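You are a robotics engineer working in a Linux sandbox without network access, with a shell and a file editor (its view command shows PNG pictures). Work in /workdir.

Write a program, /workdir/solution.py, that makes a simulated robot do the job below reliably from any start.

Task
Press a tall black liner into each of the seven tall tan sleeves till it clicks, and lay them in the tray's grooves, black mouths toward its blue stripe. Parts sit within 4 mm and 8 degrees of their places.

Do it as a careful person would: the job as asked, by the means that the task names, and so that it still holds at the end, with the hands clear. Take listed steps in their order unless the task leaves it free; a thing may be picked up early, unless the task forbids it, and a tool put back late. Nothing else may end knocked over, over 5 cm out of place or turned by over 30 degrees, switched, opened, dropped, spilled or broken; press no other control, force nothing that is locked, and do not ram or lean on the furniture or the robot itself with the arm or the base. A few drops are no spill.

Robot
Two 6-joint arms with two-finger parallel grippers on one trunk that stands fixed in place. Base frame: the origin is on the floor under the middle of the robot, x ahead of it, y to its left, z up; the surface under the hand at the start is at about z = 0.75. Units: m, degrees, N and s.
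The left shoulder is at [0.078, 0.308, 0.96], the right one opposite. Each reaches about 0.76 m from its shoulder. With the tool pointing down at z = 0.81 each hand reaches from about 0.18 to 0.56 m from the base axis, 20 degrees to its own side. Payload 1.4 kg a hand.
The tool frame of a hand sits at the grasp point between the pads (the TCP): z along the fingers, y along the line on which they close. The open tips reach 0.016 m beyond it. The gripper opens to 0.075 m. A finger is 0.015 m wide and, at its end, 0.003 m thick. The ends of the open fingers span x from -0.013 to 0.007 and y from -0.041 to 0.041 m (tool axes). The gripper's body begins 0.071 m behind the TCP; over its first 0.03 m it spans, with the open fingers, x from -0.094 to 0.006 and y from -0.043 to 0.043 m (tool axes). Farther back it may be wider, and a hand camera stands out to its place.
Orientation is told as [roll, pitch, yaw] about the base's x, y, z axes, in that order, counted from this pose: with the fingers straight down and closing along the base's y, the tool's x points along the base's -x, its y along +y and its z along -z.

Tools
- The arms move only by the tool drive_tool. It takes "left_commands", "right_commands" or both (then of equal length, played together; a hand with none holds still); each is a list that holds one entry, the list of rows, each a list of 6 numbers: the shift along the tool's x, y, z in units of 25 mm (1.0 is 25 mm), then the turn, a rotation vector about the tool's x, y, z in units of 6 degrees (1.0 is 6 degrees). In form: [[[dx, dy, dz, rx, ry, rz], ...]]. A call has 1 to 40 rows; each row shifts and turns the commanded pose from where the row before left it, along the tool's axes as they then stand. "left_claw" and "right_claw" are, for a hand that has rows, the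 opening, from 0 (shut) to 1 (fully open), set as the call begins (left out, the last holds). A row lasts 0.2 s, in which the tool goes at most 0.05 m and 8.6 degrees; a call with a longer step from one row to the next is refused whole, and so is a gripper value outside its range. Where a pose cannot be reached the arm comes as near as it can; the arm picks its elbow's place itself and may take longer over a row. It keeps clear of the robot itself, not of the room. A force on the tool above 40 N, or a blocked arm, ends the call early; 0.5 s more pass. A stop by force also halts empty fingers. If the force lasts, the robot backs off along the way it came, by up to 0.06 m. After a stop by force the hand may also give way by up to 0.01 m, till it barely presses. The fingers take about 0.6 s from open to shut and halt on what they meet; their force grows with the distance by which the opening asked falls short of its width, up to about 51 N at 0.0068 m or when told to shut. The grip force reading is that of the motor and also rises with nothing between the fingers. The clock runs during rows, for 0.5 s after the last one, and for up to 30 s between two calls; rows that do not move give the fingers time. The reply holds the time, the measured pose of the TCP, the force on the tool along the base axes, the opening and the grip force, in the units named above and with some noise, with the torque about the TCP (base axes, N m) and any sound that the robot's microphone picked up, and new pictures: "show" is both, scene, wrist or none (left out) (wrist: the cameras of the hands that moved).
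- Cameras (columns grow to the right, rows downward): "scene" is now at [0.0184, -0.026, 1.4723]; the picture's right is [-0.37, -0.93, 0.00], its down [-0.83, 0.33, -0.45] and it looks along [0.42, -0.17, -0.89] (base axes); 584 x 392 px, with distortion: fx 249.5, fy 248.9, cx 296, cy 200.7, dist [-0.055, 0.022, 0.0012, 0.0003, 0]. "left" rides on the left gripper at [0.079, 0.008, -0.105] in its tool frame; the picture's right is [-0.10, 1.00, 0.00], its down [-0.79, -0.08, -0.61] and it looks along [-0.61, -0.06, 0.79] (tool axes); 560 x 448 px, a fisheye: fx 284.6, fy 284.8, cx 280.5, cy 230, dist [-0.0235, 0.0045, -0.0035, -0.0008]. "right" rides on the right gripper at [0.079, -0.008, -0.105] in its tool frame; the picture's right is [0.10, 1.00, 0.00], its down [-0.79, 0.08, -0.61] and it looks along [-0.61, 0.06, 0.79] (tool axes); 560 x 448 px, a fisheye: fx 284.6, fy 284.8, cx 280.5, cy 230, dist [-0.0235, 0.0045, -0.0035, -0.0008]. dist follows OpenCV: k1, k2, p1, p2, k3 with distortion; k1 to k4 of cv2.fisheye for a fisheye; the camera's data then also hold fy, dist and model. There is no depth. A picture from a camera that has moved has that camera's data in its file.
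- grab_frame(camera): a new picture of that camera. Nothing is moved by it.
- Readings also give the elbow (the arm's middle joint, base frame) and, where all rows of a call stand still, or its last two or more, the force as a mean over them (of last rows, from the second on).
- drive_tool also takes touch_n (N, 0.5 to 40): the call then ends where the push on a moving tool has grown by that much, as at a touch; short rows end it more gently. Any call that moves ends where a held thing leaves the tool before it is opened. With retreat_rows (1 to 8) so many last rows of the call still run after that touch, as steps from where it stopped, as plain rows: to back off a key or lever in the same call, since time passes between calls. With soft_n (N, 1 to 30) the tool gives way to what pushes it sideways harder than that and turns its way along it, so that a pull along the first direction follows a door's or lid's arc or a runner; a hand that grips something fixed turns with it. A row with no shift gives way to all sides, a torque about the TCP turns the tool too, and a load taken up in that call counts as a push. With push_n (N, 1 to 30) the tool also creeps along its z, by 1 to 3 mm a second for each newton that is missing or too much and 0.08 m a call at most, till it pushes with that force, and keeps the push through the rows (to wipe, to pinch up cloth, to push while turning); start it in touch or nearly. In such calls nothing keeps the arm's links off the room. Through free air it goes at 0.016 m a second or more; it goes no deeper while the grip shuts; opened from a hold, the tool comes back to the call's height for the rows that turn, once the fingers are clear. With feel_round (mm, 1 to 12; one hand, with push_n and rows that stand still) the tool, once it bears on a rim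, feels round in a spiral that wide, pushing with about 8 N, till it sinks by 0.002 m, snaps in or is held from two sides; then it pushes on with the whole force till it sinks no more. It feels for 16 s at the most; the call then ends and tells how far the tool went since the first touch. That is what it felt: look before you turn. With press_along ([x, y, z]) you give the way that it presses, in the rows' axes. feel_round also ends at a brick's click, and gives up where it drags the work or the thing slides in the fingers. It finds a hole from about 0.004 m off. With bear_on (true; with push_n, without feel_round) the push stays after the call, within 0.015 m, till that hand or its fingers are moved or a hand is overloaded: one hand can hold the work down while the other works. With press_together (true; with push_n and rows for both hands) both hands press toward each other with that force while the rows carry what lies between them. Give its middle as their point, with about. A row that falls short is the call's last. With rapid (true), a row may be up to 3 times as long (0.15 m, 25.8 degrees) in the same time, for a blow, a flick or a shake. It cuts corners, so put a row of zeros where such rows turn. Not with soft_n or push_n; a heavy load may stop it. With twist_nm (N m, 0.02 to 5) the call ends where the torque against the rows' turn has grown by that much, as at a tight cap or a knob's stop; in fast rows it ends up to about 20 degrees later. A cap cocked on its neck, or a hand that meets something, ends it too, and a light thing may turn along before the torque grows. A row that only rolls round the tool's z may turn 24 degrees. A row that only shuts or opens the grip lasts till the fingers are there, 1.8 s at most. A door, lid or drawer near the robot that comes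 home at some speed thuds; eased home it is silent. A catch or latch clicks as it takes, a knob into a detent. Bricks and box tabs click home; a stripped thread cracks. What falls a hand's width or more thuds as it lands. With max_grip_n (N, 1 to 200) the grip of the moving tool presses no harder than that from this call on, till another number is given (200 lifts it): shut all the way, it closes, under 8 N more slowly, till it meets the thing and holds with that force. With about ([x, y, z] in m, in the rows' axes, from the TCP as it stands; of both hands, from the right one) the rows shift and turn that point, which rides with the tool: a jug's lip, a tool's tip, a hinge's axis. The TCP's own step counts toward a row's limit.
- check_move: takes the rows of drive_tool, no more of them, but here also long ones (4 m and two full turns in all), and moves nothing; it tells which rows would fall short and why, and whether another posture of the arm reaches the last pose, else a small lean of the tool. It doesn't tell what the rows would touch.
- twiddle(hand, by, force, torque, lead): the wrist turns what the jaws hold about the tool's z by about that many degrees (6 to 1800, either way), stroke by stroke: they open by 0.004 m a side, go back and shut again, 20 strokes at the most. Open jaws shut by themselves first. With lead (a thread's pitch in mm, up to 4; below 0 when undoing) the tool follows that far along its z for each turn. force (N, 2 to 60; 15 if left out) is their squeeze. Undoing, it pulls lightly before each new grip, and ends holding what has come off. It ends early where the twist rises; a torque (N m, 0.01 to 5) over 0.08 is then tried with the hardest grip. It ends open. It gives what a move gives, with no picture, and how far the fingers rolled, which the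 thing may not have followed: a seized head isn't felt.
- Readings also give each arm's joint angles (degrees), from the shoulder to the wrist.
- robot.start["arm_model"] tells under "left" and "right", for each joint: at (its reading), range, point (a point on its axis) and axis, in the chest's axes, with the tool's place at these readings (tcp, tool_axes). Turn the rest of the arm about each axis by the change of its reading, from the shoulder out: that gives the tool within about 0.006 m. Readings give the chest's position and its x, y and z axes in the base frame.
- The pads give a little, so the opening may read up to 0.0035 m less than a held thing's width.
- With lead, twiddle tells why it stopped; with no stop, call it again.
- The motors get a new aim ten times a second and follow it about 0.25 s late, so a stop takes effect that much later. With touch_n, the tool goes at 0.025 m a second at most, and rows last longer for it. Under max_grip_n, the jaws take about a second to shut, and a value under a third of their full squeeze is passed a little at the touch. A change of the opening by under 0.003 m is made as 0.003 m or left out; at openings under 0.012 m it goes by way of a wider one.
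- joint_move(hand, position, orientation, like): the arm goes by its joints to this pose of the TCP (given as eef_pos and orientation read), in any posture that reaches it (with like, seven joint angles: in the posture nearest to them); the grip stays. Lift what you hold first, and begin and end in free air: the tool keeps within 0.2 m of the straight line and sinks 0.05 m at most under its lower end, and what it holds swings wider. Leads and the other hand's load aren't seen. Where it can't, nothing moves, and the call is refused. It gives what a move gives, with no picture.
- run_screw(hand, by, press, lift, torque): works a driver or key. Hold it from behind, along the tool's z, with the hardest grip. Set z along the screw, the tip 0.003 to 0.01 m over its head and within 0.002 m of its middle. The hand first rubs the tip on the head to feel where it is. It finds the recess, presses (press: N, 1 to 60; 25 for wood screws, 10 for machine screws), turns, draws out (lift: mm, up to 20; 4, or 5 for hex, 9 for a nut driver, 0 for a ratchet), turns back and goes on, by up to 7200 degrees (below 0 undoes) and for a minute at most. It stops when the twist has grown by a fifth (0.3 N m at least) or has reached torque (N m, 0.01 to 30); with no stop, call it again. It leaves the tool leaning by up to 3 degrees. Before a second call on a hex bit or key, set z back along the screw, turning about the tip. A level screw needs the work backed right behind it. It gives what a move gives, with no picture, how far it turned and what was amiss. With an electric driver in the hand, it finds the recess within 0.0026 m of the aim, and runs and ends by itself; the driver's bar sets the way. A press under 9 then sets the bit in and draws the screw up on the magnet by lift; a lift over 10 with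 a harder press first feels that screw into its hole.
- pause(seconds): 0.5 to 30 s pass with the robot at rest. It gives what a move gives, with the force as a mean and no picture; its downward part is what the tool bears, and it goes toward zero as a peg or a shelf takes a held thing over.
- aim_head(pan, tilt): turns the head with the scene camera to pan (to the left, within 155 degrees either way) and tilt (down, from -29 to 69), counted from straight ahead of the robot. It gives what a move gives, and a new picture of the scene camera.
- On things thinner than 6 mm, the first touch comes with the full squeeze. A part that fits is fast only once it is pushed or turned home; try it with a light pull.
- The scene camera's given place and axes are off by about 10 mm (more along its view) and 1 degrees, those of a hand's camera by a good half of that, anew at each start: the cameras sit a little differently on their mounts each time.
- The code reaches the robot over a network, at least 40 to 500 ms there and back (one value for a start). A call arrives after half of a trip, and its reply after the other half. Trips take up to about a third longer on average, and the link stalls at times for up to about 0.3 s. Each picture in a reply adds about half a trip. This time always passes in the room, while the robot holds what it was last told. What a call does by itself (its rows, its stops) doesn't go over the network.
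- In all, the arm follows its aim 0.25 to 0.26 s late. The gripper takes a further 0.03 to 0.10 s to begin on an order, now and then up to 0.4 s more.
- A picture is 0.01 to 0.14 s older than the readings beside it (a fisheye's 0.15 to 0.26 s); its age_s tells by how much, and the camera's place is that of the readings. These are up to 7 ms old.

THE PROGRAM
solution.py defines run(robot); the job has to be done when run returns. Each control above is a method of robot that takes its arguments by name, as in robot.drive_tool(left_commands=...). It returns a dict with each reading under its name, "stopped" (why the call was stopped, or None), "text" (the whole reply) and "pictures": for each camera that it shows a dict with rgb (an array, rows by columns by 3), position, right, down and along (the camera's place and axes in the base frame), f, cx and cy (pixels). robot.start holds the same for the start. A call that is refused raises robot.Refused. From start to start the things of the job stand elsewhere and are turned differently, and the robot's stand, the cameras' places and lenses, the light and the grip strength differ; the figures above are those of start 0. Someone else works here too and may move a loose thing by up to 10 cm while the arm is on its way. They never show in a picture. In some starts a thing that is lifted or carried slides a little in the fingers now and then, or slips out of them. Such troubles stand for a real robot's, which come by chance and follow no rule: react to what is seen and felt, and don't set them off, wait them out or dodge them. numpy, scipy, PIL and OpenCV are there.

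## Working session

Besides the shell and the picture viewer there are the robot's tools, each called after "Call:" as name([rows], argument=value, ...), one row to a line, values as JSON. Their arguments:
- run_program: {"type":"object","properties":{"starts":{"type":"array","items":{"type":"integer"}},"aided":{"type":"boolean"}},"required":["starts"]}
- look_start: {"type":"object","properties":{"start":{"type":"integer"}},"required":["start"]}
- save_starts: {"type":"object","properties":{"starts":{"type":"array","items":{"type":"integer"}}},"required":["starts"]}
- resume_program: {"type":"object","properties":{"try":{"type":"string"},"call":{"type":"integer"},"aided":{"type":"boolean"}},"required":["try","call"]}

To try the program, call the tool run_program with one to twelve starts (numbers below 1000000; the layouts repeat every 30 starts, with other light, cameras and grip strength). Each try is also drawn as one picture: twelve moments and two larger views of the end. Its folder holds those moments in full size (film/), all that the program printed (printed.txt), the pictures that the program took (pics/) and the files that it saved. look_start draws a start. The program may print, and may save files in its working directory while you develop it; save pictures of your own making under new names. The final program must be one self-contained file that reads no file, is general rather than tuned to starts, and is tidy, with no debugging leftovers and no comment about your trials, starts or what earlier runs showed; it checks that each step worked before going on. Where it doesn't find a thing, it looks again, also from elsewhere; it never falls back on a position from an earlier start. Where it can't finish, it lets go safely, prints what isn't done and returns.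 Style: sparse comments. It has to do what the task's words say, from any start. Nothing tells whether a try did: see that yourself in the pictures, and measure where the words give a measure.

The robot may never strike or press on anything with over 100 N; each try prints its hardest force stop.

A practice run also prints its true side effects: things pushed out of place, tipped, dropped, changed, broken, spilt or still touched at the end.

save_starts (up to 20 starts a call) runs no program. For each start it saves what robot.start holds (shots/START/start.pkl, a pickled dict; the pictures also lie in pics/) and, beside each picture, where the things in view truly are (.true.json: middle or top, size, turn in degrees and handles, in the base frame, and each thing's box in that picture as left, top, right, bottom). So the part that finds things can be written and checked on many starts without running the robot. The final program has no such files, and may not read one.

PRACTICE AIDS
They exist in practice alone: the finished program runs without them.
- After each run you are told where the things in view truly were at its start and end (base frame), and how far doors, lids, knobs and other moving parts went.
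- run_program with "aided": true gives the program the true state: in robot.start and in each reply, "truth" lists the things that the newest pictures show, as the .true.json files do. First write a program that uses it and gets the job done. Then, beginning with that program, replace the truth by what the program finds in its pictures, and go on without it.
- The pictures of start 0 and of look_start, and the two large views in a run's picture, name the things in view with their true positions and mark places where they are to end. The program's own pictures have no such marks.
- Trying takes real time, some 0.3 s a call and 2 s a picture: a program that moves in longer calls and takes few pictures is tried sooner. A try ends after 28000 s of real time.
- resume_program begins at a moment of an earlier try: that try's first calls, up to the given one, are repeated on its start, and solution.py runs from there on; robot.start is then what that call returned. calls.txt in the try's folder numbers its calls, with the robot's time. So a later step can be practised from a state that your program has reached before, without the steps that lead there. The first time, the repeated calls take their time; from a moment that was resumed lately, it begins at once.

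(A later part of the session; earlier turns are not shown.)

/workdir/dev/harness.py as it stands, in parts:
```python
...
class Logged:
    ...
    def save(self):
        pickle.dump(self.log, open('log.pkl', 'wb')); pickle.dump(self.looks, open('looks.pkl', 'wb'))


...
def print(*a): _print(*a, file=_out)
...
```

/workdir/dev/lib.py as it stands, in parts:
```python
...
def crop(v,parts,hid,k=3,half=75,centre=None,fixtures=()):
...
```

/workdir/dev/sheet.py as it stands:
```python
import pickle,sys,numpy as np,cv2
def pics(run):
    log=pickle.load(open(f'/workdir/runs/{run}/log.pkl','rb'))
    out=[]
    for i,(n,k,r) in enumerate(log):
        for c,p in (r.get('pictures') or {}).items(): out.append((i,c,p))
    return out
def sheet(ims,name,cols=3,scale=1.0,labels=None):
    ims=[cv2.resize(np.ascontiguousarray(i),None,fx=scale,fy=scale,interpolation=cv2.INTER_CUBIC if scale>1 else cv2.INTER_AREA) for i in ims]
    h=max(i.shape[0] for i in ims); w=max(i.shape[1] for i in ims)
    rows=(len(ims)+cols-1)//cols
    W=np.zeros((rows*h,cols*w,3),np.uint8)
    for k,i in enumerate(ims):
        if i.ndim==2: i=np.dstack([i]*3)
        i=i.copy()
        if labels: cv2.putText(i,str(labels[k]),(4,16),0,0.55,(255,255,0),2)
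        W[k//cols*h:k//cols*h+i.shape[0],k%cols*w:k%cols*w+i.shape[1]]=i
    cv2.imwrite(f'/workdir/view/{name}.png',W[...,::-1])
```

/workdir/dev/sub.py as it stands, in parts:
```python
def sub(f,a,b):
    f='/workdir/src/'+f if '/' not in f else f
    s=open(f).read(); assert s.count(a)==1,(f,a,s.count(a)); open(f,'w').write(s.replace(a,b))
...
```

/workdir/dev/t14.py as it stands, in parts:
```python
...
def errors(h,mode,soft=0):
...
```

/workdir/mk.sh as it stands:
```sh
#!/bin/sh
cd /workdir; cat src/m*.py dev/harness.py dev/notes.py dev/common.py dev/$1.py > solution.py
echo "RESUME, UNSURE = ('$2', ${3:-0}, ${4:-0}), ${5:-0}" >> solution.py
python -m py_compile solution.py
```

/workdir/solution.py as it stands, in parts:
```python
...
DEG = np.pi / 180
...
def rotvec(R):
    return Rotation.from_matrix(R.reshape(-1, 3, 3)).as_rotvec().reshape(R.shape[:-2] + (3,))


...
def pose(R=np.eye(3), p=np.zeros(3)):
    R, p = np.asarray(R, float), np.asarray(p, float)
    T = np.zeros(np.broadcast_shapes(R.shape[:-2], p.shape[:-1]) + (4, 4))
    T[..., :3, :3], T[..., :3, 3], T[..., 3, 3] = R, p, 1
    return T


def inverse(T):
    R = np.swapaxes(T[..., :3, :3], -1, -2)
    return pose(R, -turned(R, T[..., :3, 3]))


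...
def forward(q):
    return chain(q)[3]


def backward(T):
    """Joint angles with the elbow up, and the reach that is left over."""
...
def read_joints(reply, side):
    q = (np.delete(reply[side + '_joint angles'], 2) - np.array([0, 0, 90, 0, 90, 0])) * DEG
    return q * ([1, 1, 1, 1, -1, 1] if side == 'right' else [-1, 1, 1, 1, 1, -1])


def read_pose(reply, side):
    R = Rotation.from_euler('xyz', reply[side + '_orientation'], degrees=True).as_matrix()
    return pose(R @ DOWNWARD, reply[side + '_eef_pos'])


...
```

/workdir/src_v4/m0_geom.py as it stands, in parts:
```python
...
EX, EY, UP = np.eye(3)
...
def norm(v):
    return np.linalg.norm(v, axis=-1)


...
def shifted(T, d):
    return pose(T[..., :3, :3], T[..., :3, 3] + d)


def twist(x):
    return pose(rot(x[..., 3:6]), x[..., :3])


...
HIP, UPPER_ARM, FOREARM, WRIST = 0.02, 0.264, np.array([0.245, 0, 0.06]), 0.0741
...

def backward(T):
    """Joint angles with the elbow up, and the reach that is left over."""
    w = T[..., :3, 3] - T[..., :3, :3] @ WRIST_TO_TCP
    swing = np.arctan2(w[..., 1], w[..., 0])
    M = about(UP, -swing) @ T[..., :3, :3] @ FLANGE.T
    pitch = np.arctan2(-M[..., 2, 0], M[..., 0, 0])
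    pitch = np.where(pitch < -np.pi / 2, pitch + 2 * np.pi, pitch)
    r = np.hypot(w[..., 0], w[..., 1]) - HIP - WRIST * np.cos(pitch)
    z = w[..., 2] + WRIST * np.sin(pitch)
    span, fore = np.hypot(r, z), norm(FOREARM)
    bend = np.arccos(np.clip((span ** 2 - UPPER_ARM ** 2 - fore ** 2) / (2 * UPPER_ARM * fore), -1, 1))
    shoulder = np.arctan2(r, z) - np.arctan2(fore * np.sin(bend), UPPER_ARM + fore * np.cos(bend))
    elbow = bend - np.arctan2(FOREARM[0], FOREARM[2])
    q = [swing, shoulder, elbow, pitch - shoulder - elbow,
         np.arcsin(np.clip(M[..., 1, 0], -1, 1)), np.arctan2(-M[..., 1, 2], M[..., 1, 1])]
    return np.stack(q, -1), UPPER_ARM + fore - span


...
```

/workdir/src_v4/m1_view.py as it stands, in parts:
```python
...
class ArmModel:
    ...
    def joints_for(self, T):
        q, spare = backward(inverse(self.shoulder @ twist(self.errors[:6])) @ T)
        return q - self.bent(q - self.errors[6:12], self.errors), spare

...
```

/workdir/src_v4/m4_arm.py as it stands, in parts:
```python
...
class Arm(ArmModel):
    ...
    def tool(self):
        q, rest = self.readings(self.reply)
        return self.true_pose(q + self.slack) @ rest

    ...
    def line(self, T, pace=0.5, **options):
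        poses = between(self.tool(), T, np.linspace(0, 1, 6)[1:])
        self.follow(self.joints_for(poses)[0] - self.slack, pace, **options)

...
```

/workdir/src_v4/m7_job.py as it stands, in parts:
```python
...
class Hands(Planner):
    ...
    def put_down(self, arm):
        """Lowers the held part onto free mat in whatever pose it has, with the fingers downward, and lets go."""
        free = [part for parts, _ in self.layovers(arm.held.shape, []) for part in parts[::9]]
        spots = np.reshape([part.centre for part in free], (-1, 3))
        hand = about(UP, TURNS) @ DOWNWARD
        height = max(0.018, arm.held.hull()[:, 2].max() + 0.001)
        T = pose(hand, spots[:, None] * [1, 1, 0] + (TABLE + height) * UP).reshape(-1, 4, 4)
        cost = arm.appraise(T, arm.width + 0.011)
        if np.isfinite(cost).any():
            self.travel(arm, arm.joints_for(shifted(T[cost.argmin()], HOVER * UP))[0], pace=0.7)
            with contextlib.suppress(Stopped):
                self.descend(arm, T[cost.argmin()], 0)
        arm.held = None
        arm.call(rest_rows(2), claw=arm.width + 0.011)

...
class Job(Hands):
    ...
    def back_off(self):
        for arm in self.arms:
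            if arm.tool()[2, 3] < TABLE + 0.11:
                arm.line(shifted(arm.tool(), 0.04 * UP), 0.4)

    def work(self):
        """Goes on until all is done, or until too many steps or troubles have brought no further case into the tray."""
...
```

```bash
cd /workdir; cat dev/common.py; sed -n '/^class ArmModel/,/^class Calibration/p' src/m1_view.py; cat > dev/x13.py <<'E'


def run(robot):
    import pickle
    np.set_printoptions(suppress=True, precision=3, linewidth=200)
    now = robot.start
    robot.start = pickle.load(open('/workdir/runs/035_start4029/log.pkl', 'rb'))[0][2] if False else now
    def joints(r):
        return backward(SH_INV @ read_pose(r, 'left'))[0]
    SH_INV = inverse(pose(p=[0.078, 0.308, 0.96]))
    def say(tag, r):
        print(tag, r['left_eef_pos'], r['left_orientation'], 'q', (read_joints(r, 'left') / DEG).round(1), 'spare', round(backward(forward(read_joints(r, 'left')))[1] * 1e3, 1), 'F', r['left_ft_force'], r['left_moment'], r.get('stopped'))
    say('start', now)
    print(now['text'][:900])
    r = now
    for name, d in (('up', [0, 0, 0.04]), ('up', [0, 0, 0.04]), ('back', [-0.02, 0.02, 0.01]), ('up', [0, 0, 0.04])):
        R = read_pose(r, 'left')[:3, :3]
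        s = np.diff((1 - np.cos(np.pi * np.arange(6) / 5)) / 2)
        rows = [[*(R.T @ np.array(d) * k / 0.025), 0, 0, 0] for k in s]
        r = robot.drive_tool(left_commands=[rows], show='both')
        say(name, r)
E
cat src/m*.py dev/x13.py > solution.py
```

```text
def resumed(robot, run, call, start=0):
    L = Logged(robot, call)
    L.start = pickle.load(open(f'/workdir/shots/{start}/start.pkl', 'rb'))
    team = Job(L); restore(team, pickle.load(open(f'/workdir/runs/{run}/state{call}.pkl', 'rb')))
    for a in team.arms: a.reply = dict(robot.start, pictures={})
    return L, team


def choose(team, arm, part, target, grips, gap=0.012, skip2=()):
    opening = 2 * part.shape.waist + gap
    A, B = stances(part, grips), stances(target, grips)
    a, b = arm.appraise(A, opening, (part,)), arm.appraise(B, opening - 0.004, skip2 + (part,))
    total = a.min(1) + b.min(1)
    print('plan', fmt(a.min(1)), fmt(b.min(1)))
    g = np.argmin(total)
    return grips[g], A[g, a[g].argmin()], opening, total[g]


def to_target(team, arm, target, skip=(), hover=HOVER):
    B = stances(target, grip_of(arm.held))
    b = arm.appraise(B, arm.opening() + 0.008, skip)
    print('place cost', b.min())
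    assert np.isfinite(b.min())
    T = B[b.argmin()]
    team.travel(arm, arm.joints_for(shifted(T, hover * UP))[0], pace=0.7, look=True)
    return T


def tell(L, team, what, at=(0.43, -0.09), r=0.03):
    for t in L.truth:
        if norm(np.array(t['centre'][:2]) - at) < r: print('   truth', what, t['name'], t['centre'], 'tilt', t['tilt'], 'yaw', t['yaw'], t['foot_top_z'])


def overlay(view, parts, fixtures, name, centre, half=70, k=4):
    img = cv2.resize(view.rgb.clip(0, 255).astype(np.uint8), None, fx=k, fy=k, interpolation=cv2.INTER_CUBIC)
    img = (255 * (img / 255.) ** 0.75).astype(np.uint8)
    img[cv2.resize(view.unmasked, None, fx=k, fy=k) < 0.5, 2] //= 2
    def dots(p, c):
        for u in view.pixels(p): cv2.circle(img, tuple(np.round((u + 0.5) * k - 0.5).astype(int).tolist()), 2, c, -1)
    for p in parts:
        o = p.shape.outline(p.centre, p.axis, view.T[:3, 3]); dots(o[0], (0, 255, 0))
    for f in fixtures: dots(carried(f.frame(), f.points), (255, 0, 0))
    u, v = (view.pixels(centre[None])[0] * k).astype(int)
    img = cv2.copyMakeBorder(img, *[half * k] * 4, 0)[v:v + 2 * half * k, u:u + 2 * half * k]
    cv2.imwrite(name + '.png', img[::-1, ::-1, ::-1])


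def stereo(team, arm, name=None):
    a = team.look(arm); b = team.look(arm.other); a.place()
    part = arm.held.moved(a.tool)
    r = part.fit([a, b], team.room.hider(), np.array([.005, .005, .005, .1, .1, .1]), reaches=(0.004, 0.002, 0.001))
    held = part.moved(inverse(a.tool))
    print('stereo', fmt(r), 'held', held.centre * 1e3, held.axis * 100, 'was', arm.held.centre * 1e3, arm.held.axis * 100, 'tip', (part.at(-part.shape.half) - team.room.nest.frame()[:3, 3]) * 1e3)
    arm.held = held
    if name:
        for v in (a, b): overlay(v, [part], team.room.fixtures, f'{name}_{v.arm.side}', part.at(-0.02))
    return a, b
class ArmModel:
    """Turns readings into true poses. errors: base (6), joint zeros (6), camera mount (6), sag (4)."""

    def __init__(self, start, side):
        self.side, self.sign = side, 1 if side == 'left' else -1
        chest = pose(np.array(start['chest axes']).T, start['chest position'])
        self.shoulder = chest @ pose(p=[0.06, 0.3 * self.sign, 0])
        self.errors = np.zeros(len(ARM_DOUBT))
        picture = start['pictures'][side]
        axes = Rotation.from_matrix(np.array([picture[k] for k in ('right', 'down', 'along')]).T).as_matrix()
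        self.nominal_mount = inverse(read_pose(start, side)) @ pose(axes, picture['position'])

    def readings(self, reply):
        """The joint angles, and the small pose that makes up for their rounding."""
        q = read_joints(reply, self.side)
        return q, inverse(self.shoulder @ forward(q)) @ read_pose(reply, self.side)

    def bent(self, q, errors):
        pitch = np.cumsum(q[..., 1:4], -1)
        fore, hand = np.cos(pitch[..., 1]), np.cos(pitch[..., 2]) * np.cos(q[..., 4])
        load = np.stack([np.sin(pitch[..., 0]) + fore - 1.2, fore - 0.7, hand - 0.3,
                         np.sin(pitch[..., 2]) * np.sin(q[..., 4])], -1)
        return errors[..., 6:12] + (errors[..., 18:22] * load) @ np.eye(6)[1:5]

    def true_pose(self, q, errors=None):
        errors = self.errors if errors is None else errors
        return self.shoulder @ twist(errors[..., :6]) @ forward(q + self.bent(q, errors))

    def joints_for(self, T):
        q, spare = backward(inverse(self.shoulder @ twist(self.errors[:6])) @ T)
        return q - self.bent(q - self.errors[6:12], self.errors), spare

    def mount(self, errors=None):
        return self.nominal_mount @ twist((self.errors if errors is None else errors)[..., 12:18])


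class Calibration:
```

Call:
resume_program(try="034_start4029", call=633)

```text
start 4029: the program ran to its end; ended at 1534 s after 4 calls; force stops 3, the hardest at 40 N; side effects: tall liner is still touched; picture: runs/037_start4029/film.png
truly, at the start (base frame, m): striped grooved tray middle [0.335, -0.14, 0.756], turned -90.0 degrees; tall tan sleeve middle [0.549, 0.144, 0.783], turned -90.0 degrees; tall tan sleeve middle [0.552, 0.09, 0.783], turned -90.0 degrees; tall tan sleeve middle [0.549, 0.036, 0.783], turned -90.0 degrees; tall tan sleeve middle [0.552, -0.018, 0.783], turned -90.0 degrees; tall tan sleeve middle [0.474, -0.017, 0.783], turned -90.0 degrees; tall tan sleeve middle [0.478, 0.126, 0.766], turned -81.0 degrees; tall tan sleeve middle [0.478, 0.062, 0.766], turned -96.0 degrees; tall black liner middle [0.582, -0.261, 0.761], turned -104.0 degrees; tall black liner middle [0.246, -0.17, 0.761], turned -36.0 degrees; tall black liner middle [0.517, -0.483, 0.761], turned -21.0 degrees; tall black liner middle [0.445, -0.191, 0.761], turned 0.0 degrees; tall black liner middle [0.603, -0.104, 0.761], turned 114.0 degrees; tall black liner middle [0.538, -0.125, 0.761], turned -92.0 degrees; tall black liner middle [0.385, -0.352, 0.761], turned 0.0 degrees; silver punch plate middle [0.47, 0.572, 0.772], turned -90.0 degrees
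truly, at the end (base frame, m): striped grooved tray middle [0.334, -0.142, 0.756], turned -90.0 degrees; tall tan sleeve middle [0.481, -0.14, 0.787], turned -115.0 degrees; tall tan sleeve middle [0.334, -0.142, 0.766], turned -90.0 degrees; tall tan sleeve middle [0.334, -0.186, 0.766], turned 90.0 degrees; tall tan sleeve middle [0.334, -0.01, 0.766], turned 90.0 degrees; tall tan sleeve middle [0.335, -0.274, 0.766], turned 90.0 degrees; tall tan sleeve middle [0.335, -0.23, 0.766], turned 90.0 degrees; tall tan sleeve middle [0.335, -0.098, 0.766], turned 90.0 degrees; tall black liner middle [0.33, -0.098, 0.766], turned 90.0 degrees; tall black liner middle [0.329, -0.142, 0.766], turned 90.0 degrees; tall black liner middle [0.329, -0.01, 0.766], turned 90.0 degrees; tall black liner middle [0.329, -0.186, 0.766], turned 90.0 degrees; tall black liner middle [0.547, -0.065, 0.853], turned -146.0 degrees; tall black liner middle [0.33, -0.23, 0.766], turned 90.0 degrees; tall black liner middle [0.33, -0.274, 0.766], turned 90.0 degrees; grey sleeve tray middle [0.504, 0.063, 0.758], turned -90.0 degrees
start [0.5768, -0.0918, 0.8212] [7.1, -41.2, -69.9] q [-34.8  75.4 -62.8  38.3 -15.9  26.7] spare 3.5 F [3.8, -2.7, -0.9] [0.01, 0.1, 0.0] stopped in row 7 (left hand): the force on the tool passed its limit at 40 N (the readings are from after the stop); the commanded pose is now the measured one
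clock: 1525.7
left_eef_pos: [0.5768, -0.0918, 0.8212]
left_orientation: [7.1, -41.2, -69.9]
left_ft_force: [3.8, -2.7, -0.9]
left_moment: [0.01, 0.1, 0.0]
left_opening: 0.0185
left_gripper_force: 23.7
left_joint angles: [34.8, 75.4, 0.0, 27.2, 38.3, 74.1, -26.7]
left_elbow: [0.2859, 0.1429, 1.027]
right_eef_pos: [0.27, -0.3982, 1.0525]
right_orientation: [0.3, -15.9, -24.6]
right_ft_force: [-0.3, -0.1, -0.3]
right_moment: [0.0, 0.01, -0.01]
right_opening: 0.048
right_gripper_force: 0.1
right_joint angles: [-25.3, -11.3, 0.0, 97.4, 78.0, 89.5, -0.7]
right_elbow: [0.0311, -0.286, 1.2191]
left joints allow a turn about the tool's z of: [90.0, -10.0]
chest position: [0.0003, -0.0001, 0.9599]
chest axes: [[1.0, 0.0, 0.0], [0.0, 1.0, 0.0], [0.0, 0.0, 1.0]]
head pan, tilt: [-11.6, 62.7]
stops so far: 1, the hardest at 40 N
stopped in row 7 (left hand): the force on the tool passed its limit at 
up [0.566, -0.0844, 0.8199] [4.6, -38.7, -68.4] q [-34.8  74.3 -61.7  41.5 -16.2  26.7] spare 4.1 F [4.1, -1.3, -3.1] [0.06, 0.08, 0.04] stopped in row 4 (left hand): the force on the tool passed its limit at 40 N (the readings are from after the stop); the commanded pose is now the measured one
up [0.545, -0.0721, 0.8035] [0.4, -33.3, -66.1] q [-35.   74.6 -61.2  47.  -16.1  26.7] spare 4.4 F [-3.6, 3.1, -4.8] [-0.04, 0.03, -0.06] stopped in row 5 (left hand): the force on the tool passed its limit at 40 N (the readings are from after the stop); the commanded pose is now the measured one
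back [0.5358, -0.0603, 0.8383] [3.4, -36.9, -67.6] q [-34.6  59.  -36.8  34.  -16.1  27. ] spare 30.3 F [11.4, -7.8, -0.1] [0.07, 0.08, -0.03] None
up [0.535, -0.0596, 0.8769] [3.6, -37.1, -67.8] q [-34.6  57.1 -42.   40.8 -16.1  27.1] spare 22.9 F [-10.9, 7.3, -2.8] [-0.06, -0.05, 0.01] None
```

```bash
cd /workdir; cp /tmp/solution_034.py solution.py; ls runs | tail -2; ls runs/037*/pics
```

```text
036_start4029
037_start4029
692_left.json
692_left.png
692_scene.json
692_scene.png
693_left.json
693_left.png
693_scene.json
693_scene.png
694_left.json
694_left.png
694_scene.json
694_scene.png
695_left.json
695_left.png
695_scene.json
695_scene.png
```

```bash
cd /workdir/dev; head -30 lib.py; cat > s4.py <<'E'
from lib import *
import glob, pickle
rows=[]
for f in sorted(glob.glob('/workdir/runs/03[235]_*/log.pkl')+glob.glob('/workdir/runs/02[5-9]_*/log.pkl')+glob.glob('/workdir/runs/031_*/log.pkl')):
    log=pickle.load(open(f,'rb'))
    for n,(name,k,r) in enumerate(log):
        for side in ('left','right'):
            if side+'_commands' in k:
                q=read_joints(r,side); sp=backward(forward(q))[1]
                rows.append((sp*1e3,norm(np.array(r[side+'_ft_force'])),r[side+'_eef_pos'][2],bool(r['stopped']),f.split('/')[-2],n))
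a=np.array([r[:4] for r in rows])
for lo,hi in ((0,3),(3,5),(5,7),(7,9),(9,12),(12,15),(15,20),(20,30),(30,50),(50,100),(100,500)):
    m=(a[:,0]>=lo)&(a[:,0]<hi)&(a[:,2]>0.0)
    if m.any(): print(lo,hi,m.sum(),np.percentile(a[m,1],[50,90,99,100]).round(1),int(a[m,3].sum()))
for r in rows:
    if r[0]<9: print(np.round(r[:3],3),r[3:])
E
OMP_NUM_THREADS=1 python s4.py | head -90
```

```text
import sys,pickle,glob,time,json
src=''.join(open(f).read() for f in sorted(glob.glob('/workdir/src/m*.py')))
open('/tmp/joined.py','w').write(src)
exec(compile(src,'/tmp/joined.py','exec'))
np.set_printoptions(suppress=True,precision=2,linewidth=200)
from sheet import sheet
def truth(s):
    th=[]
    for c in ['scene','right','left']:
        for t in json.load(open(f'/workdir/shots/{s}/pics/000_{c}.true.json'))['things']:
            if not any(u['name']==t['name'] and u['centre']==t['centre'] for u in th): th.append(t)
    return th
_h=open('/workdir/dev/harness.py').read()
exec(_h[:_h.index("_out = open")]); exec(open('/workdir/dev/common.py').read())
fmt=lambda x: np.round(x,2)
VERBOSE=[0]
def note(*a):
    if VERBOSE[0]: print(*[np.round(x, 2).tolist() if isinstance(x, (float, np.ndarray, tuple)) else x for x in a])
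class Dummy:
    def __init__(s,start): s.start=start; s.Refused=RuntimeError
def load_team(state,start=0,reply=None,cls=None):
    team=(cls or Job)(Dummy(pickle.load(open(f'/workdir/shots/{start}/start.pkl','rb')))); restore(team,pickle.load(open(f'/workdir/runs/{state}','rb')))
    if reply:
        for a in team.arms: a.reply=reply
    return team
def log_of(run): return pickle.load(open(glob.glob(f'/workdir/runs/{run}*/log.pkl')[0],'rb'))
def full_log(run):
    """the log with the pictures put back"""
    d=glob.glob(f'/workdir/runs/{run}*')[0]; log=log_of(run)
    metas=[(f,json.load(open(f))) for f in sorted(glob.glob(d+'/pics/*.json')) if 'true' not in f]
0 3 19 [ 5.8 12.3 17.6 17.8] 0
3 5 19 [ 3.3  8.4 11.9 12.6] 0
5 7 26 [ 5.8 12.4 13.8 14.1] 0
7 9 46 [ 3.  11.  13.9 14.3] 0
9 12 127 [ 4.  12.4 15.3 15.6] 0
12 15 189 [ 3.6 10.7 13.4 14.3] 0
15 20 270 [ 3.7 10.7 13.6 14.4] 0
20 30 1292 [ 3.9 12.3 26.  29.7] 2
30 50 4653 [ 3.2 11.6 24.2 29.5] 1
50 100 13067 [ 2.3  8.3 23.2 35.8] 0
100 500 22460 [ 1.8  4.2  8.  28.3] 0
[8.92 3.15 0.98] (False, '025_start0', 213)
[0.35 2.96 0.94] (False, '026_start1', 290)
[8.51 1.66 1.02] (False, '026_start2', 16)
[8.59 2.25 1.02] (False, '026_start5', 18)
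[5.89 2.12 0.9 ] (False, '027_start10', 105)
[6.96 4.41 0.83] (False, '027_start10', 513)
[ 6.52 12.53  0.86] (False, '027_start10', 533)
[2.48 4.46 0.85] (False, '027_start12', 287)
[2.52 7.75 0.83] (False, '027_start12', 288)
[4.03 4.05 0.81] (False, '027_start12', 289)
[5.56 6.47 0.81] (False, '027_start12', 290)
[ 5.69 12.31  0.81] (False, '027_start12', 291)
[5.83 4.05 0.8 ] (False, '027_start12', 292)
[0.12 0.63 0.84] (False, '027_start12', 293)
[3.92 5.21 0.83] (False, '027_start12', 685)
[3.92 1.08 0.83] (False, '027_start12', 686)
[3.92 1.39 0.83] (False, '027_start12', 687)
[3.92 1.93 0.83] (False, '027_start12', 688)
[3.98 1.77 0.83] (False, '027_start12', 689)
[3.98 1.4  0.83] (False, '027_start12', 690)
[3.98 0.65 0.83] (False, '027_start12', 691)
[3.98 1.86 0.83] (False, '027_start12', 692)
[2.99 3.7  0.83] (False, '027_start12', 693)
[1.33 7.   0.85] (False, '027_start12', 694)
[0.15 0.67 0.88] (False, '027_start12', 695)
[7.25 0.94 0.82] (False, '027_start13', 198)
[7.25 1.39 0.82] (False, '027_start13', 199)
[4.98 4.42 0.81] (False, '027_start15', 248)
[7.56 1.68 0.8 ] (False, '027_start15', 249)
[7.33 7.78 0.79] (False, '027_start15', 250)
[4.09 3.25 0.82] (False, '027_start15', 256)
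[7.18 6.22 0.82] (False, '027_start6', 269)
[ 6.38 14.13  0.81] (False, '027_start6', 270)
[ 8.76 12.7   0.78] (False, '027_start6', 271)
[8.92 5.99 0.78] (False, '027_start6', 273)
[3.44 5.24 0.83] (False, '027_start6', 276)
[8.27 0.64 0.81] (False, '027_start9', 639)
[7.41 3.09 0.81] (False, '027_start9', 640)
[6.38 3.12 0.83] (False, '027_start9', 644)
[ 0.02 17.75  0.77] (False, '028_start6', 26)
[ 0.02 16.68  0.77] (False, '028_start6', 27)
[6.74 2.24 1.02] (False, '031_start2001', 17)
[ 7.64 10.14  0.86] (False, '031_start2013', 546)
[ 8.76 11.86  0.86] (False, '031_start2013', 654)
[6.81 3.11 0.82] (False, '031_start2016', 550)
[8.35 9.94 0.81] (False, '031_start2016', 557)
[5.5  7.17 0.87] (False, '031_start2019', 683)
[8.35 1.66 0.83] (False, '031_start2019', 699)
[5.05 7.01 0.85] (False, '031_start2022', 93)
[ 2.94 10.97  0.84] (False, '031_start2022', 94)
[6.45 4.78 0.81] (False, '031_start2022', 95)
[7.03 7.58 0.8 ] (False, '031_start2022', 96)
[ 6.88 11.96  0.81] (False, '031_start2022', 97)
[ 6.45 10.06  0.81] (False, '031_start2022', 98)
[ 7.79 12.41  0.8 ] (False, '031_start2022', 99)
[7.41 2.02 0.8 ] (False, '031_start2022', 100)
[2.22 5.85 0.86] (False, '031_start2022', 101)
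[6.38 4.41 0.86] (False, '031_start2026', 164)
[3.49 6.91 0.89] (False, '031_start2029', 107)
[0.67 1.05 0.9 ] (False, '031_start2029', 108)
[0.56 1.91 0.9 ] (False, '031_start2029', 109)
[6.38 8.43 0.89] (False, '031_start2029', 127)
[8.27 8.38 0.86] (False, '031_start2029', 155)
[6.59 4.3  0.89] (False, '031_start2029', 156)
[8.59 2.63 0.83] (False, '031_start2029', 504)
[7.64 2.34 0.83] (False, '031_start2029', 505)
[3.19 1.94 0.87] (False, '031_start2029', 506)
[6.59 6.68 1.01] (False, '031_start2029', 507)
[6.96 1.79 1.04] (False, '031_start2033', 660)
[7.18 2.95 1.02] (False, '032_start2001', 17)
[0.67 2.08 1.03] (False, '032_start2011', 308)
[5.37 4.61 0.84] (False, '032_start2022', 107)
[ 2.61 11.19  0.84] (False, '032_start2022', 108)
[6.45 8.83 0.83] (False, '032_start2022', 109)
[7.48 8.56 0.83] (False, '032_start2022', 110)
[7.18 8.98 0.82] (False, '032_start2022', 111)
[7.33 9.77 0.82] (False, '032_start2022', 112)
[ 7.11 13.34  0.82] (False, '032_start2022', 113)
[2.44 9.45 0.82] (False, '032_start2022', 114)
```

```bash
cd /workdir; python - <<'E'
from PIL import Image
import glob
d='/workdir/runs/037_start4029/pics/'
im=Image.new('RGB',(1600,1100))
for k,n in enumerate((692,693,694,695)):
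    s=Image.open(d+f'{n}_scene.png').crop((120,20,420,250)).resize((600,460),Image.LANCZOS)
    im.paste(s,(600*(k%2),460*(k//2)))
for k,n in enumerate((692,693)):
    im.paste(Image.open(d+f'{n}_left.png').resize((400,320)),(1200,320*k))
im.crop((0,0,1600,920)).save('view/a.png')
E
```

```text
(no output)
```

View /workdir/view/a.png

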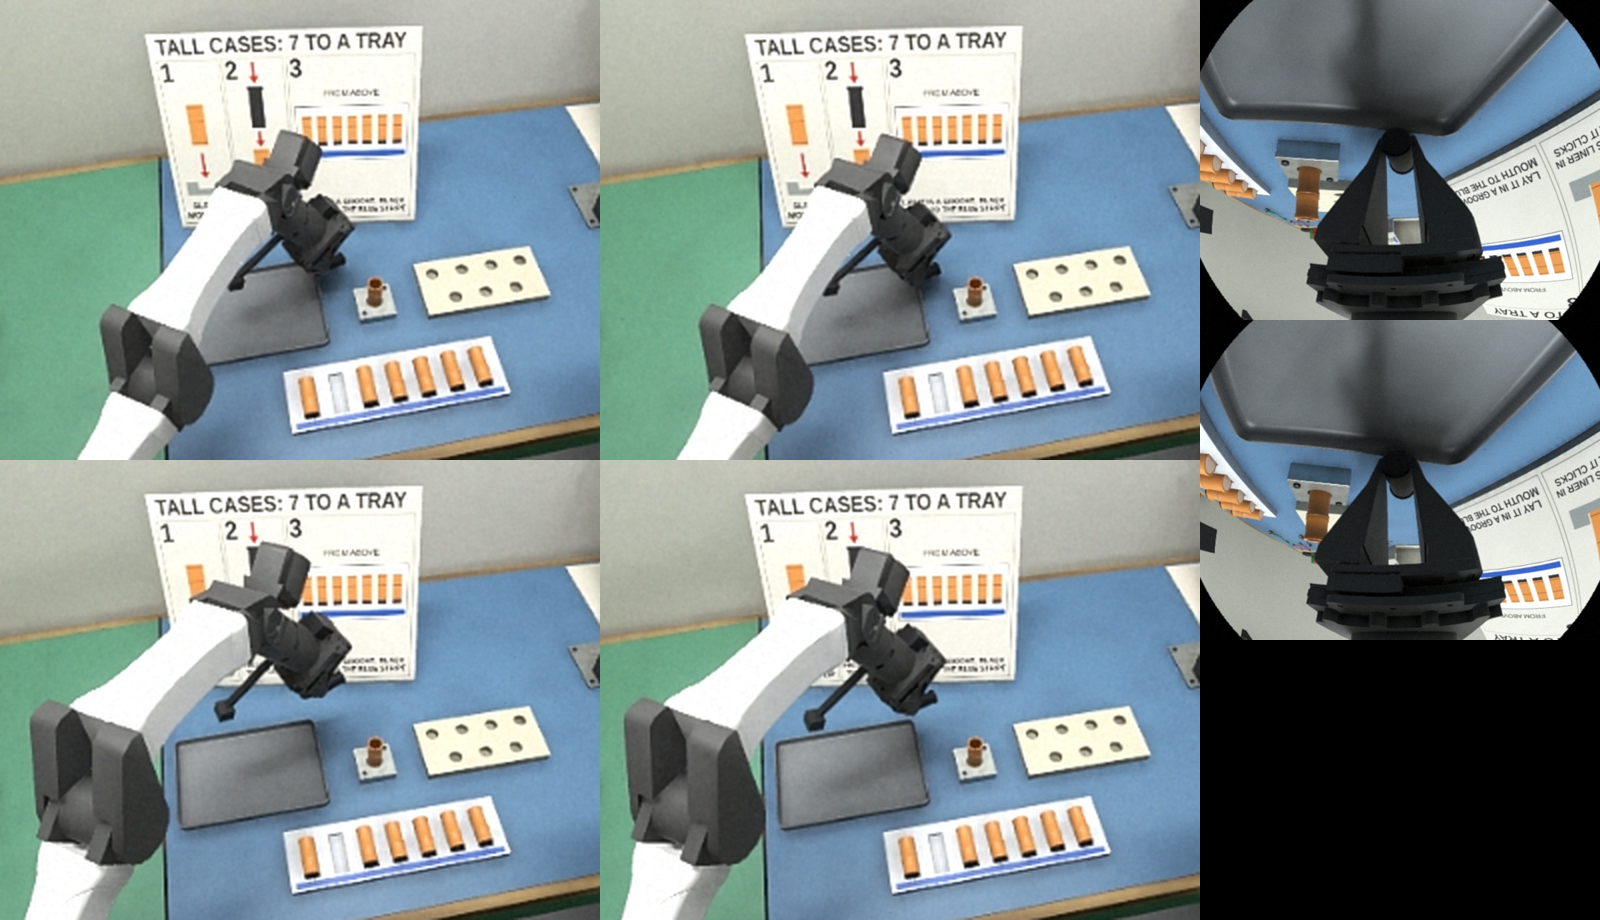

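```bash
cd /workdir; cat > dev/x13.py <<'E'


def run(robot):
    np.set_printoptions(suppress=True, precision=3, linewidth=200)
    r = robot.start
    SH = pose(p=[0.06, 0.3, 0.96])
    def joints():
        return backward(inverse(SH) @ read_pose(r, 'left'))[0]
    def go(goal, count):
        nonlocal r
        q = joints()
        t = (1 - np.cos(np.pi * np.arange(count + 1) / count)) / 2
        P = forward(q + t[:, None] * (goal - q))
        steps = inverse(P[:-1]) @ P[1:]
        rows = np.c_[steps[:, :3, 3] / 0.025, rotvec(steps[:, :3, :3]) / (6 * DEG)].tolist()
        r = robot.drive_tool(left_commands=[rows])
        return (read_joints(r, 'left') / DEG).round(1).tolist(), r['left_ft_force'], (r['stopped'] or '')[:18]
    def posture(bend):
        return np.array([-34.8, 68 - bend * 0.49, bend - 76.2, 52 - bend * 0.51, -16, 27]) * DEG
    print(go(posture(50), 12))
    for count in (16, 8, 4):
        for bend in (24, 20, 17, 14, 11, 8, 4):
            print(count, bend, 'out', go(posture(bend), count), 'in', go(posture(50), count)[1:])
E
cat src/m*.py dev/x13.py > solution.py
```

```text
(no output)
```

Call:
resume_program(try="034_start4029", call=633)

```text
start 4029: the program ran to its end; ended at 1641 s after 43 calls; force stops 1, the hardest at 40 N; side effects: tall liner is still touched; picture: runs/038_start4029/film.png
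truly, at the start (base frame, m): striped grooved tray middle [0.335, -0.14, 0.756], turned -90.0 degrees; tall tan sleeve middle [0.549, 0.144, 0.783], turned -90.0 degrees; tall tan sleeve middle [0.552, 0.09, 0.783], turned -90.0 degrees; tall tan sleeve middle [0.549, 0.036, 0.783], turned -90.0 degrees; tall tan sleeve middle [0.552, -0.018, 0.783], turned -90.0 degrees; tall tan sleeve middle [0.474, -0.017, 0.783], turned -90.0 degrees; tall tan sleeve middle [0.478, 0.126, 0.766], turned -81.0 degrees; tall tan sleeve middle [0.478, 0.062, 0.766], turned -96.0 degrees; tall black liner middle [0.582, -0.261, 0.761], turned -104.0 degrees; tall black liner middle [0.246, -0.17, 0.761], turned -36.0 degrees; tall black liner middle [0.517, -0.483, 0.761], turned -21.0 degrees; tall black liner middle [0.445, -0.191, 0.761], turned 0.0 degrees; tall black liner middle [0.603, -0.104, 0.761], turned 114.0 degrees; tall black liner middle [0.538, -0.125, 0.761], turned -92.0 degrees; tall black liner middle [0.385, -0.352, 0.761], turned 0.0 degrees; silver punch plate middle [0.47, 0.572, 0.772], turned -90.0 degrees
truly, at the end (base frame, m): striped grooved tray middle [0.334, -0.142, 0.756], turned -90.0 degrees; tall tan sleeve middle [0.481, -0.14, 0.787], turned -115.0 degrees; tall tan sleeve middle [0.334, -0.142, 0.766], turned -90.0 degrees; tall tan sleeve middle [0.334, -0.186, 0.766], turned 90.0 degrees; tall tan sleeve middle [0.334, -0.01, 0.766], turned 90.0 degrees; tall tan sleeve middle [0.335, -0.274, 0.766], turned 90.0 degrees; tall tan sleeve middle [0.335, -0.23, 0.766], turned 90.0 degrees; tall tan sleeve middle [0.335, -0.098, 0.766], turned 90.0 degrees; tall black liner middle [0.33, -0.098, 0.766], turned 90.0 degrees; tall black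 liner middle [0.329, -0.142, 0.766], turned 90.0 degrees; tall black liner middle [0.329, -0.01, 0.766], turned 90.0 degrees; tall black liner middle [0.329, -0.186, 0.766], turned 90.0 degrees; tall black liner middle [0.549, -0.07, 0.875], turned -144.0 degrees; tall black liner middle [0.33, -0.23, 0.766], turned 90.0 degrees; tall black liner middle [0.33, -0.274, 0.766], turned 90.0 degrees; grey sleeve tray middle [0.504, 0.063, 0.758], turned -90.0 degrees
([-34.8, 42.7, -26.3, 25.7, -15.8, 26.8], [6.6, -2.7, 0.9], '')
16 24 out ([-34.7, 54.9, -50.0, 38.6, -15.9, 26.9], [11.2, -7.5, 2.8], '') in ([2.8, -1.9, 0.3], '')
16 20 out ([-34.8, 57.1, -55.4, 41.1, -16.1, 27.2], [-7.1, 4.9, -2.0], '') in ([5.2, -3.7, 1.8], '')
16 17 out ([-34.7, 59.6, -59.3, 43.6, -16.1, 27.0], [6.3, -1.9, 0.5], '') in ([2.9, -2.1, -0.2], '')
16 14 out ([-34.7, 57.8, -56.7, 41.6, -16.1, 27.0], [-7.8, 4.9, -1.8], '') in ([6.4, -3.8, 1.9], '')
16 11 out ([-34.7, 62.7, -67.4, 46.3, -15.9, 27.0], [-6.8, 5.0, -0.2], '') in ([5.8, -3.7, 1.0], '')
16 8 out ([-34.7, 61.5, -62.5, 45.7, -16.1, 27.1], [-7.4, 4.7, -2.1], '') in ([3.5, -1.5, -0.7], '')
16 4 out ([-34.8, 62.5, -67.1, 46.8, -16.1, 27.0], [-7.9, 5.6, -2.6], '') in ([6.2, -3.1, 2.7], '')
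8 24 out ([-34.7, 54.5, -48.7, 38.0, -16.1, 27.0], [-4.6, 3.3, -2.0], '') in ([9.0, -6.1, 0.6], '')
8 20 out ([-34.9, 57.6, -53.8, 41.4, -15.8, 27.1], [0.7, 1.2, -1.8], '') in ([3.2, -2.2, 1.3], '')
8 17 out ([-34.7, 57.6, -55.5, 41.0, -16.2, 27.1], [-9.2, 6.0, -2.8], '') in ([4.2, -2.9, 1.5], '')
8 14 out ([-34.8, 59.6, -58.7, 43.3, -16.2, 27.1], [-8.1, 4.9, -3.2], '') in ([6.0, -5.6, 2.4], '')
8 11 out ([-34.8, 59.6, -58.1, 43.0, -15.8, 26.9], [-8.8, 5.5, -3.2], '') in ([10.3, -6.9, 1.6], '')
8 8 out ([-34.8, 60.1, -61.0, 43.6, -16.0, 27.1], [-9.2, 7.2, -3.3], '') in ([4.7, -3.6, 1.9], '')
8 4 out ([-34.6, 61.4, -67.3, 45.3, -16.2, 27.1], [-8.0, 4.9, -0.9], 'stopped in row 8 (') in ([2.5, -1.9, 1.3], '')
4 24 out ([-35.0, 53.7, -48.0, 37.5, -15.8, 27.0], [3.2, -1.7, -0.5], '') in ([0.7, -0.2, 0.4], '')
4 20 out ([-34.8, 56.9, -54.2, 40.4, -16.2, 27.1], [-10.4, 6.7, -4.1], '') in ([0.0, 0.4, 1.1], '')
4 17 out ([-34.7, 58.3, -56.3, 41.7, -16.1, 27.1], [-10.7, 7.8, -2.7], '') in ([9.2, -7.0, 1.5], '')
4 14 out ([-34.9, 58.1, -56.3, 41.0, -16.0, 27.0], [-10.0, 7.8, -4.4], '') in ([-0.7, 0.8, -0.2], '')
4 11 out ([-34.9, 58.7, -58.7, 41.7, -15.9, 27.0], [-0.4, -0.5, -0.4], '') in ([8.2, -6.3, 1.5], '')
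4 8 out ([-34.8, 61.8, -65.7, 45.3, -16.0, 27.0], [-6.7, 4.8, -2.6], '') in ([10.5, -6.3, 2.1], '')
4 4 out ([-34.6, 63.6, -71.0, 47.9, -16.0, 27.0], [-1.2, -0.8, 1.0], '') in ([2.3, -1.3, 1.1], '')
```

```bash
cd /workdir; cp /tmp/solution_034.py solution.py; cat runs/038*/printed.txt
```

```text
([-34.8, 42.7, -26.3, 25.7, -15.8, 26.8], [6.6, -2.7, 0.9], '')
16 24 out ([-34.7, 54.9, -50.0, 38.6, -15.9, 26.9], [11.2, -7.5, 2.8], '') in ([2.8, -1.9, 0.3], '')
16 20 out ([-34.8, 57.1, -55.4, 41.1, -16.1, 27.2], [-7.1, 4.9, -2.0], '') in ([5.2, -3.7, 1.8], '')
16 17 out ([-34.7, 59.6, -59.3, 43.6, -16.1, 27.0], [6.3, -1.9, 0.5], '') in ([2.9, -2.1, -0.2], '')
16 14 out ([-34.7, 57.8, -56.7, 41.6, -16.1, 27.0], [-7.8, 4.9, -1.8], '') in ([6.4, -3.8, 1.9], '')
16 11 out ([-34.7, 62.7, -67.4, 46.3, -15.9, 27.0], [-6.8, 5.0, -0.2], '') in ([5.8, -3.7, 1.0], '')
16 8 out ([-34.7, 61.5, -62.5, 45.7, -16.1, 27.1], [-7.4, 4.7, -2.1], '') in ([3.5, -1.5, -0.7], '')
16 4 out ([-34.8, 62.5, -67.1, 46.8, -16.1, 27.0], [-7.9, 5.6, -2.6], '') in ([6.2, -3.1, 2.7], '')
8 24 out ([-34.7, 54.5, -48.7, 38.0, -16.1, 27.0], [-4.6, 3.3, -2.0], '') in ([9.0, -6.1, 0.6], '')
8 20 out ([-34.9, 57.6, -53.8, 41.4, -15.8, 27.1], [0.7, 1.2, -1.8], '') in ([3.2, -2.2, 1.3], '')
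8 17 out ([-34.7, 57.6, -55.5, 41.0, -16.2, 27.1], [-9.2, 6.0, -2.8], '') in ([4.2, -2.9, 1.5], '')
8 14 out ([-34.8, 59.6, -58.7, 43.3, -16.2, 27.1], [-8.1, 4.9, -3.2], '') in ([6.0, -5.6, 2.4], '')
8 11 out ([-34.8, 59.6, -58.1, 43.0, -15.8, 26.9], [-8.8, 5.5, -3.2], '') in ([10.3, -6.9, 1.6], '')
8 8 out ([-34.8, 60.1, -61.0, 43.6, -16.0, 27.1], [-9.2, 7.2, -3.3], '') in ([4.7, -3.6, 1.9], '')
8 4 out ([-34.6, 61.4, -67.3, 45.3, -16.2, 27.1], [-8.0, 4.9, -0.9], 'stopped in row 8 (') in ([2.5, -1.9, 1.3], '')
4 24 out ([-35.0, 53.7, -48.0, 37.5, -15.8, 27.0], [3.2, -1.7, -0.5], '') in ([0.7, -0.2, 0.4], '')
4 20 out ([-34.8, 56.9, -54.2, 40.4, -16.2, 27.1], [-10.4, 6.7, -4.1], '') in ([0.0, 0.4, 1.1], '')
4 17 out ([-34.7, 58.3, -56.3, 41.7, -16.1, 27.1], [-10.7, 7.8, -2.7], '') in ([9.2, -7.0, 1.5], '')
4 14 out ([-34.9, 58.1, -56.3, 41.0, -16.0, 27.0], [-10.0, 7.8, -4.4], '') in ([-0.7, 0.8, -0.2], '')
4 11 out ([-34.9, 58.7, -58.7, 41.7, -15.9, 27.0], [-0.4, -0.5, -0.4], '') in ([8.2, -6.3, 1.5], '')
4 8 out ([-34.8, 61.8, -65.7, 45.3, -16.0, 27.0], [-6.7, 4.8, -2.6], '') in ([10.5, -6.3, 2.1], '')
4 4 out ([-34.6, 63.6, -71.0, 47.9, -16.0, 27.0], [-1.2, -0.8, 1.0], '') in ([2.3, -1.3, 1.1], '')
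```

```bash
cd /workdir/dev; cat > _e.py <<'E'
from sub import *
sub('m0_geom.py','''def backward(T):
    """Joint angles with the elbow up, and the reach that is left over."""''','''def backward(T, least_bend=0):
    """Joint angles with the elbow up and bent at least so much, and the reach that is left over."""''')
sub('m0_geom.py','''    bend = np.arccos(np.clip((span ** 2 - UPPER_ARM ** 2 - fore ** 2) / (2 * UPPER_ARM * fore), -1, 1))
''','''    bend = np.arccos(np.clip((span ** 2 - UPPER_ARM ** 2 - fore ** 2) / (2 * UPPER_ARM * fore), -1, np.cos(least_bend)))
''')
sub('m1_view.py','''    def joints_for(self, T):
        q, spare = backward(inverse(self.shoulder @ twist(self.errors[:6])) @ T)
''','''    def joints_for(self, T):
        """Stays short of a straight elbow, where the force reading is of no use."""
        q, spare = backward(inverse(self.shoulder @ twist(self.errors[:6])) @ T, 16 * DEG)
''')
sub('m7_job.py','''                arm.line(shifted(arm.tool(), 0.04 * UP), 0.4)

    def work''','''                with contextlib.suppress(Stopped):
                    arm.line(shifted(arm.tool(), 0.04 * UP), 0.4)

    def work''')
E
cat sub.py; python _e.py; cd ..; awk 'length>120' src/m*.py; grep -n "ARM_DOUBT =" -A3 src/m1_view.py; grep -n "backward(" src/*.py; cat runs/034_start4027/printed.txt
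```

```text
def sub(f,a,b):
    f='/workdir/src/'+f if '/' not in f else f
    s=open(f).read(); assert s.count(a)==1,(f,a,s.count(a)); open(f,'w').write(s.replace(a,b))
def cut(f,a,b,new):
    f='/workdir/src/'+f if '/' not in f else f
    s=open(f).read(); i=s.index(a); j=s.index(b,i) if b else len(s); open(f,'w').write(s[:i]+new+s[j:])
213:ARM_DOUBT = np.r_[[0.012] * 3, [1.5 * DEG] * 3, [2 * DEG] * 3, [4 * DEG] * 3, [0.007] * 3, [0.7 * DEG] * 3,
214-                  [0.5 * DEG] * 4]
215-SLACK = np.array([0.1, 0.08, 0.08, 0.15, 0.15, 0.15]) * DEG
216-
src/m0_geom.py:131:def backward(T, least_bend=0):
src/m1_view.py:248:        q, spare = backward(inverse(self.shoulder @ twist(self.errors[:6])) @ T, 16 * DEG)
src/m4_arm.py:43:        return backward(forward(q) @ rest)[0]
the case slid in the fingers
the case slid in the fingers
the case slid in the fingers
the tray is not where it was; looking again
the case slid in the fingers
the case slid in the fingers
All 7 cases lie in their grooves.
```

```bash
cd /workdir; ./mk.sh x10 none 0 0 0; cat dev/sumup.sh
```

```text
#!/bin/sh
for d in /workdir/runs/$1*; do echo "== $(basename $d): picks $(grep -c '] closed' $d/out.txt) snaps $(grep -c "pressed.*snap" $d/out.txt) surveys $(grep -c ^surveyed $d/out.txt) $(grep ^finished $d/out.txt | cut -c1-36)"
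awk '/^\[[0-9]+\]/{n=$1} /^[A-Za-z]/ && !/^surveyed|^finished|^All/{print n " " $0} /\] INJECT/{print $0}' $d/out.txt | uniq -f1 | sed 's/; looking again//;s/the //g;s/INJECT/*/;s/ in fingers//;s/something on table has been moved/MOVED/;s/did not get where it was sent/SHORT/;s/is not where it was/ABSENT/;s/ at \[.*//;s/\[ */[/g;s/\.[0-9]* */ /g' | cut -c1-60 | tr '\n' ';'; echo; done
```

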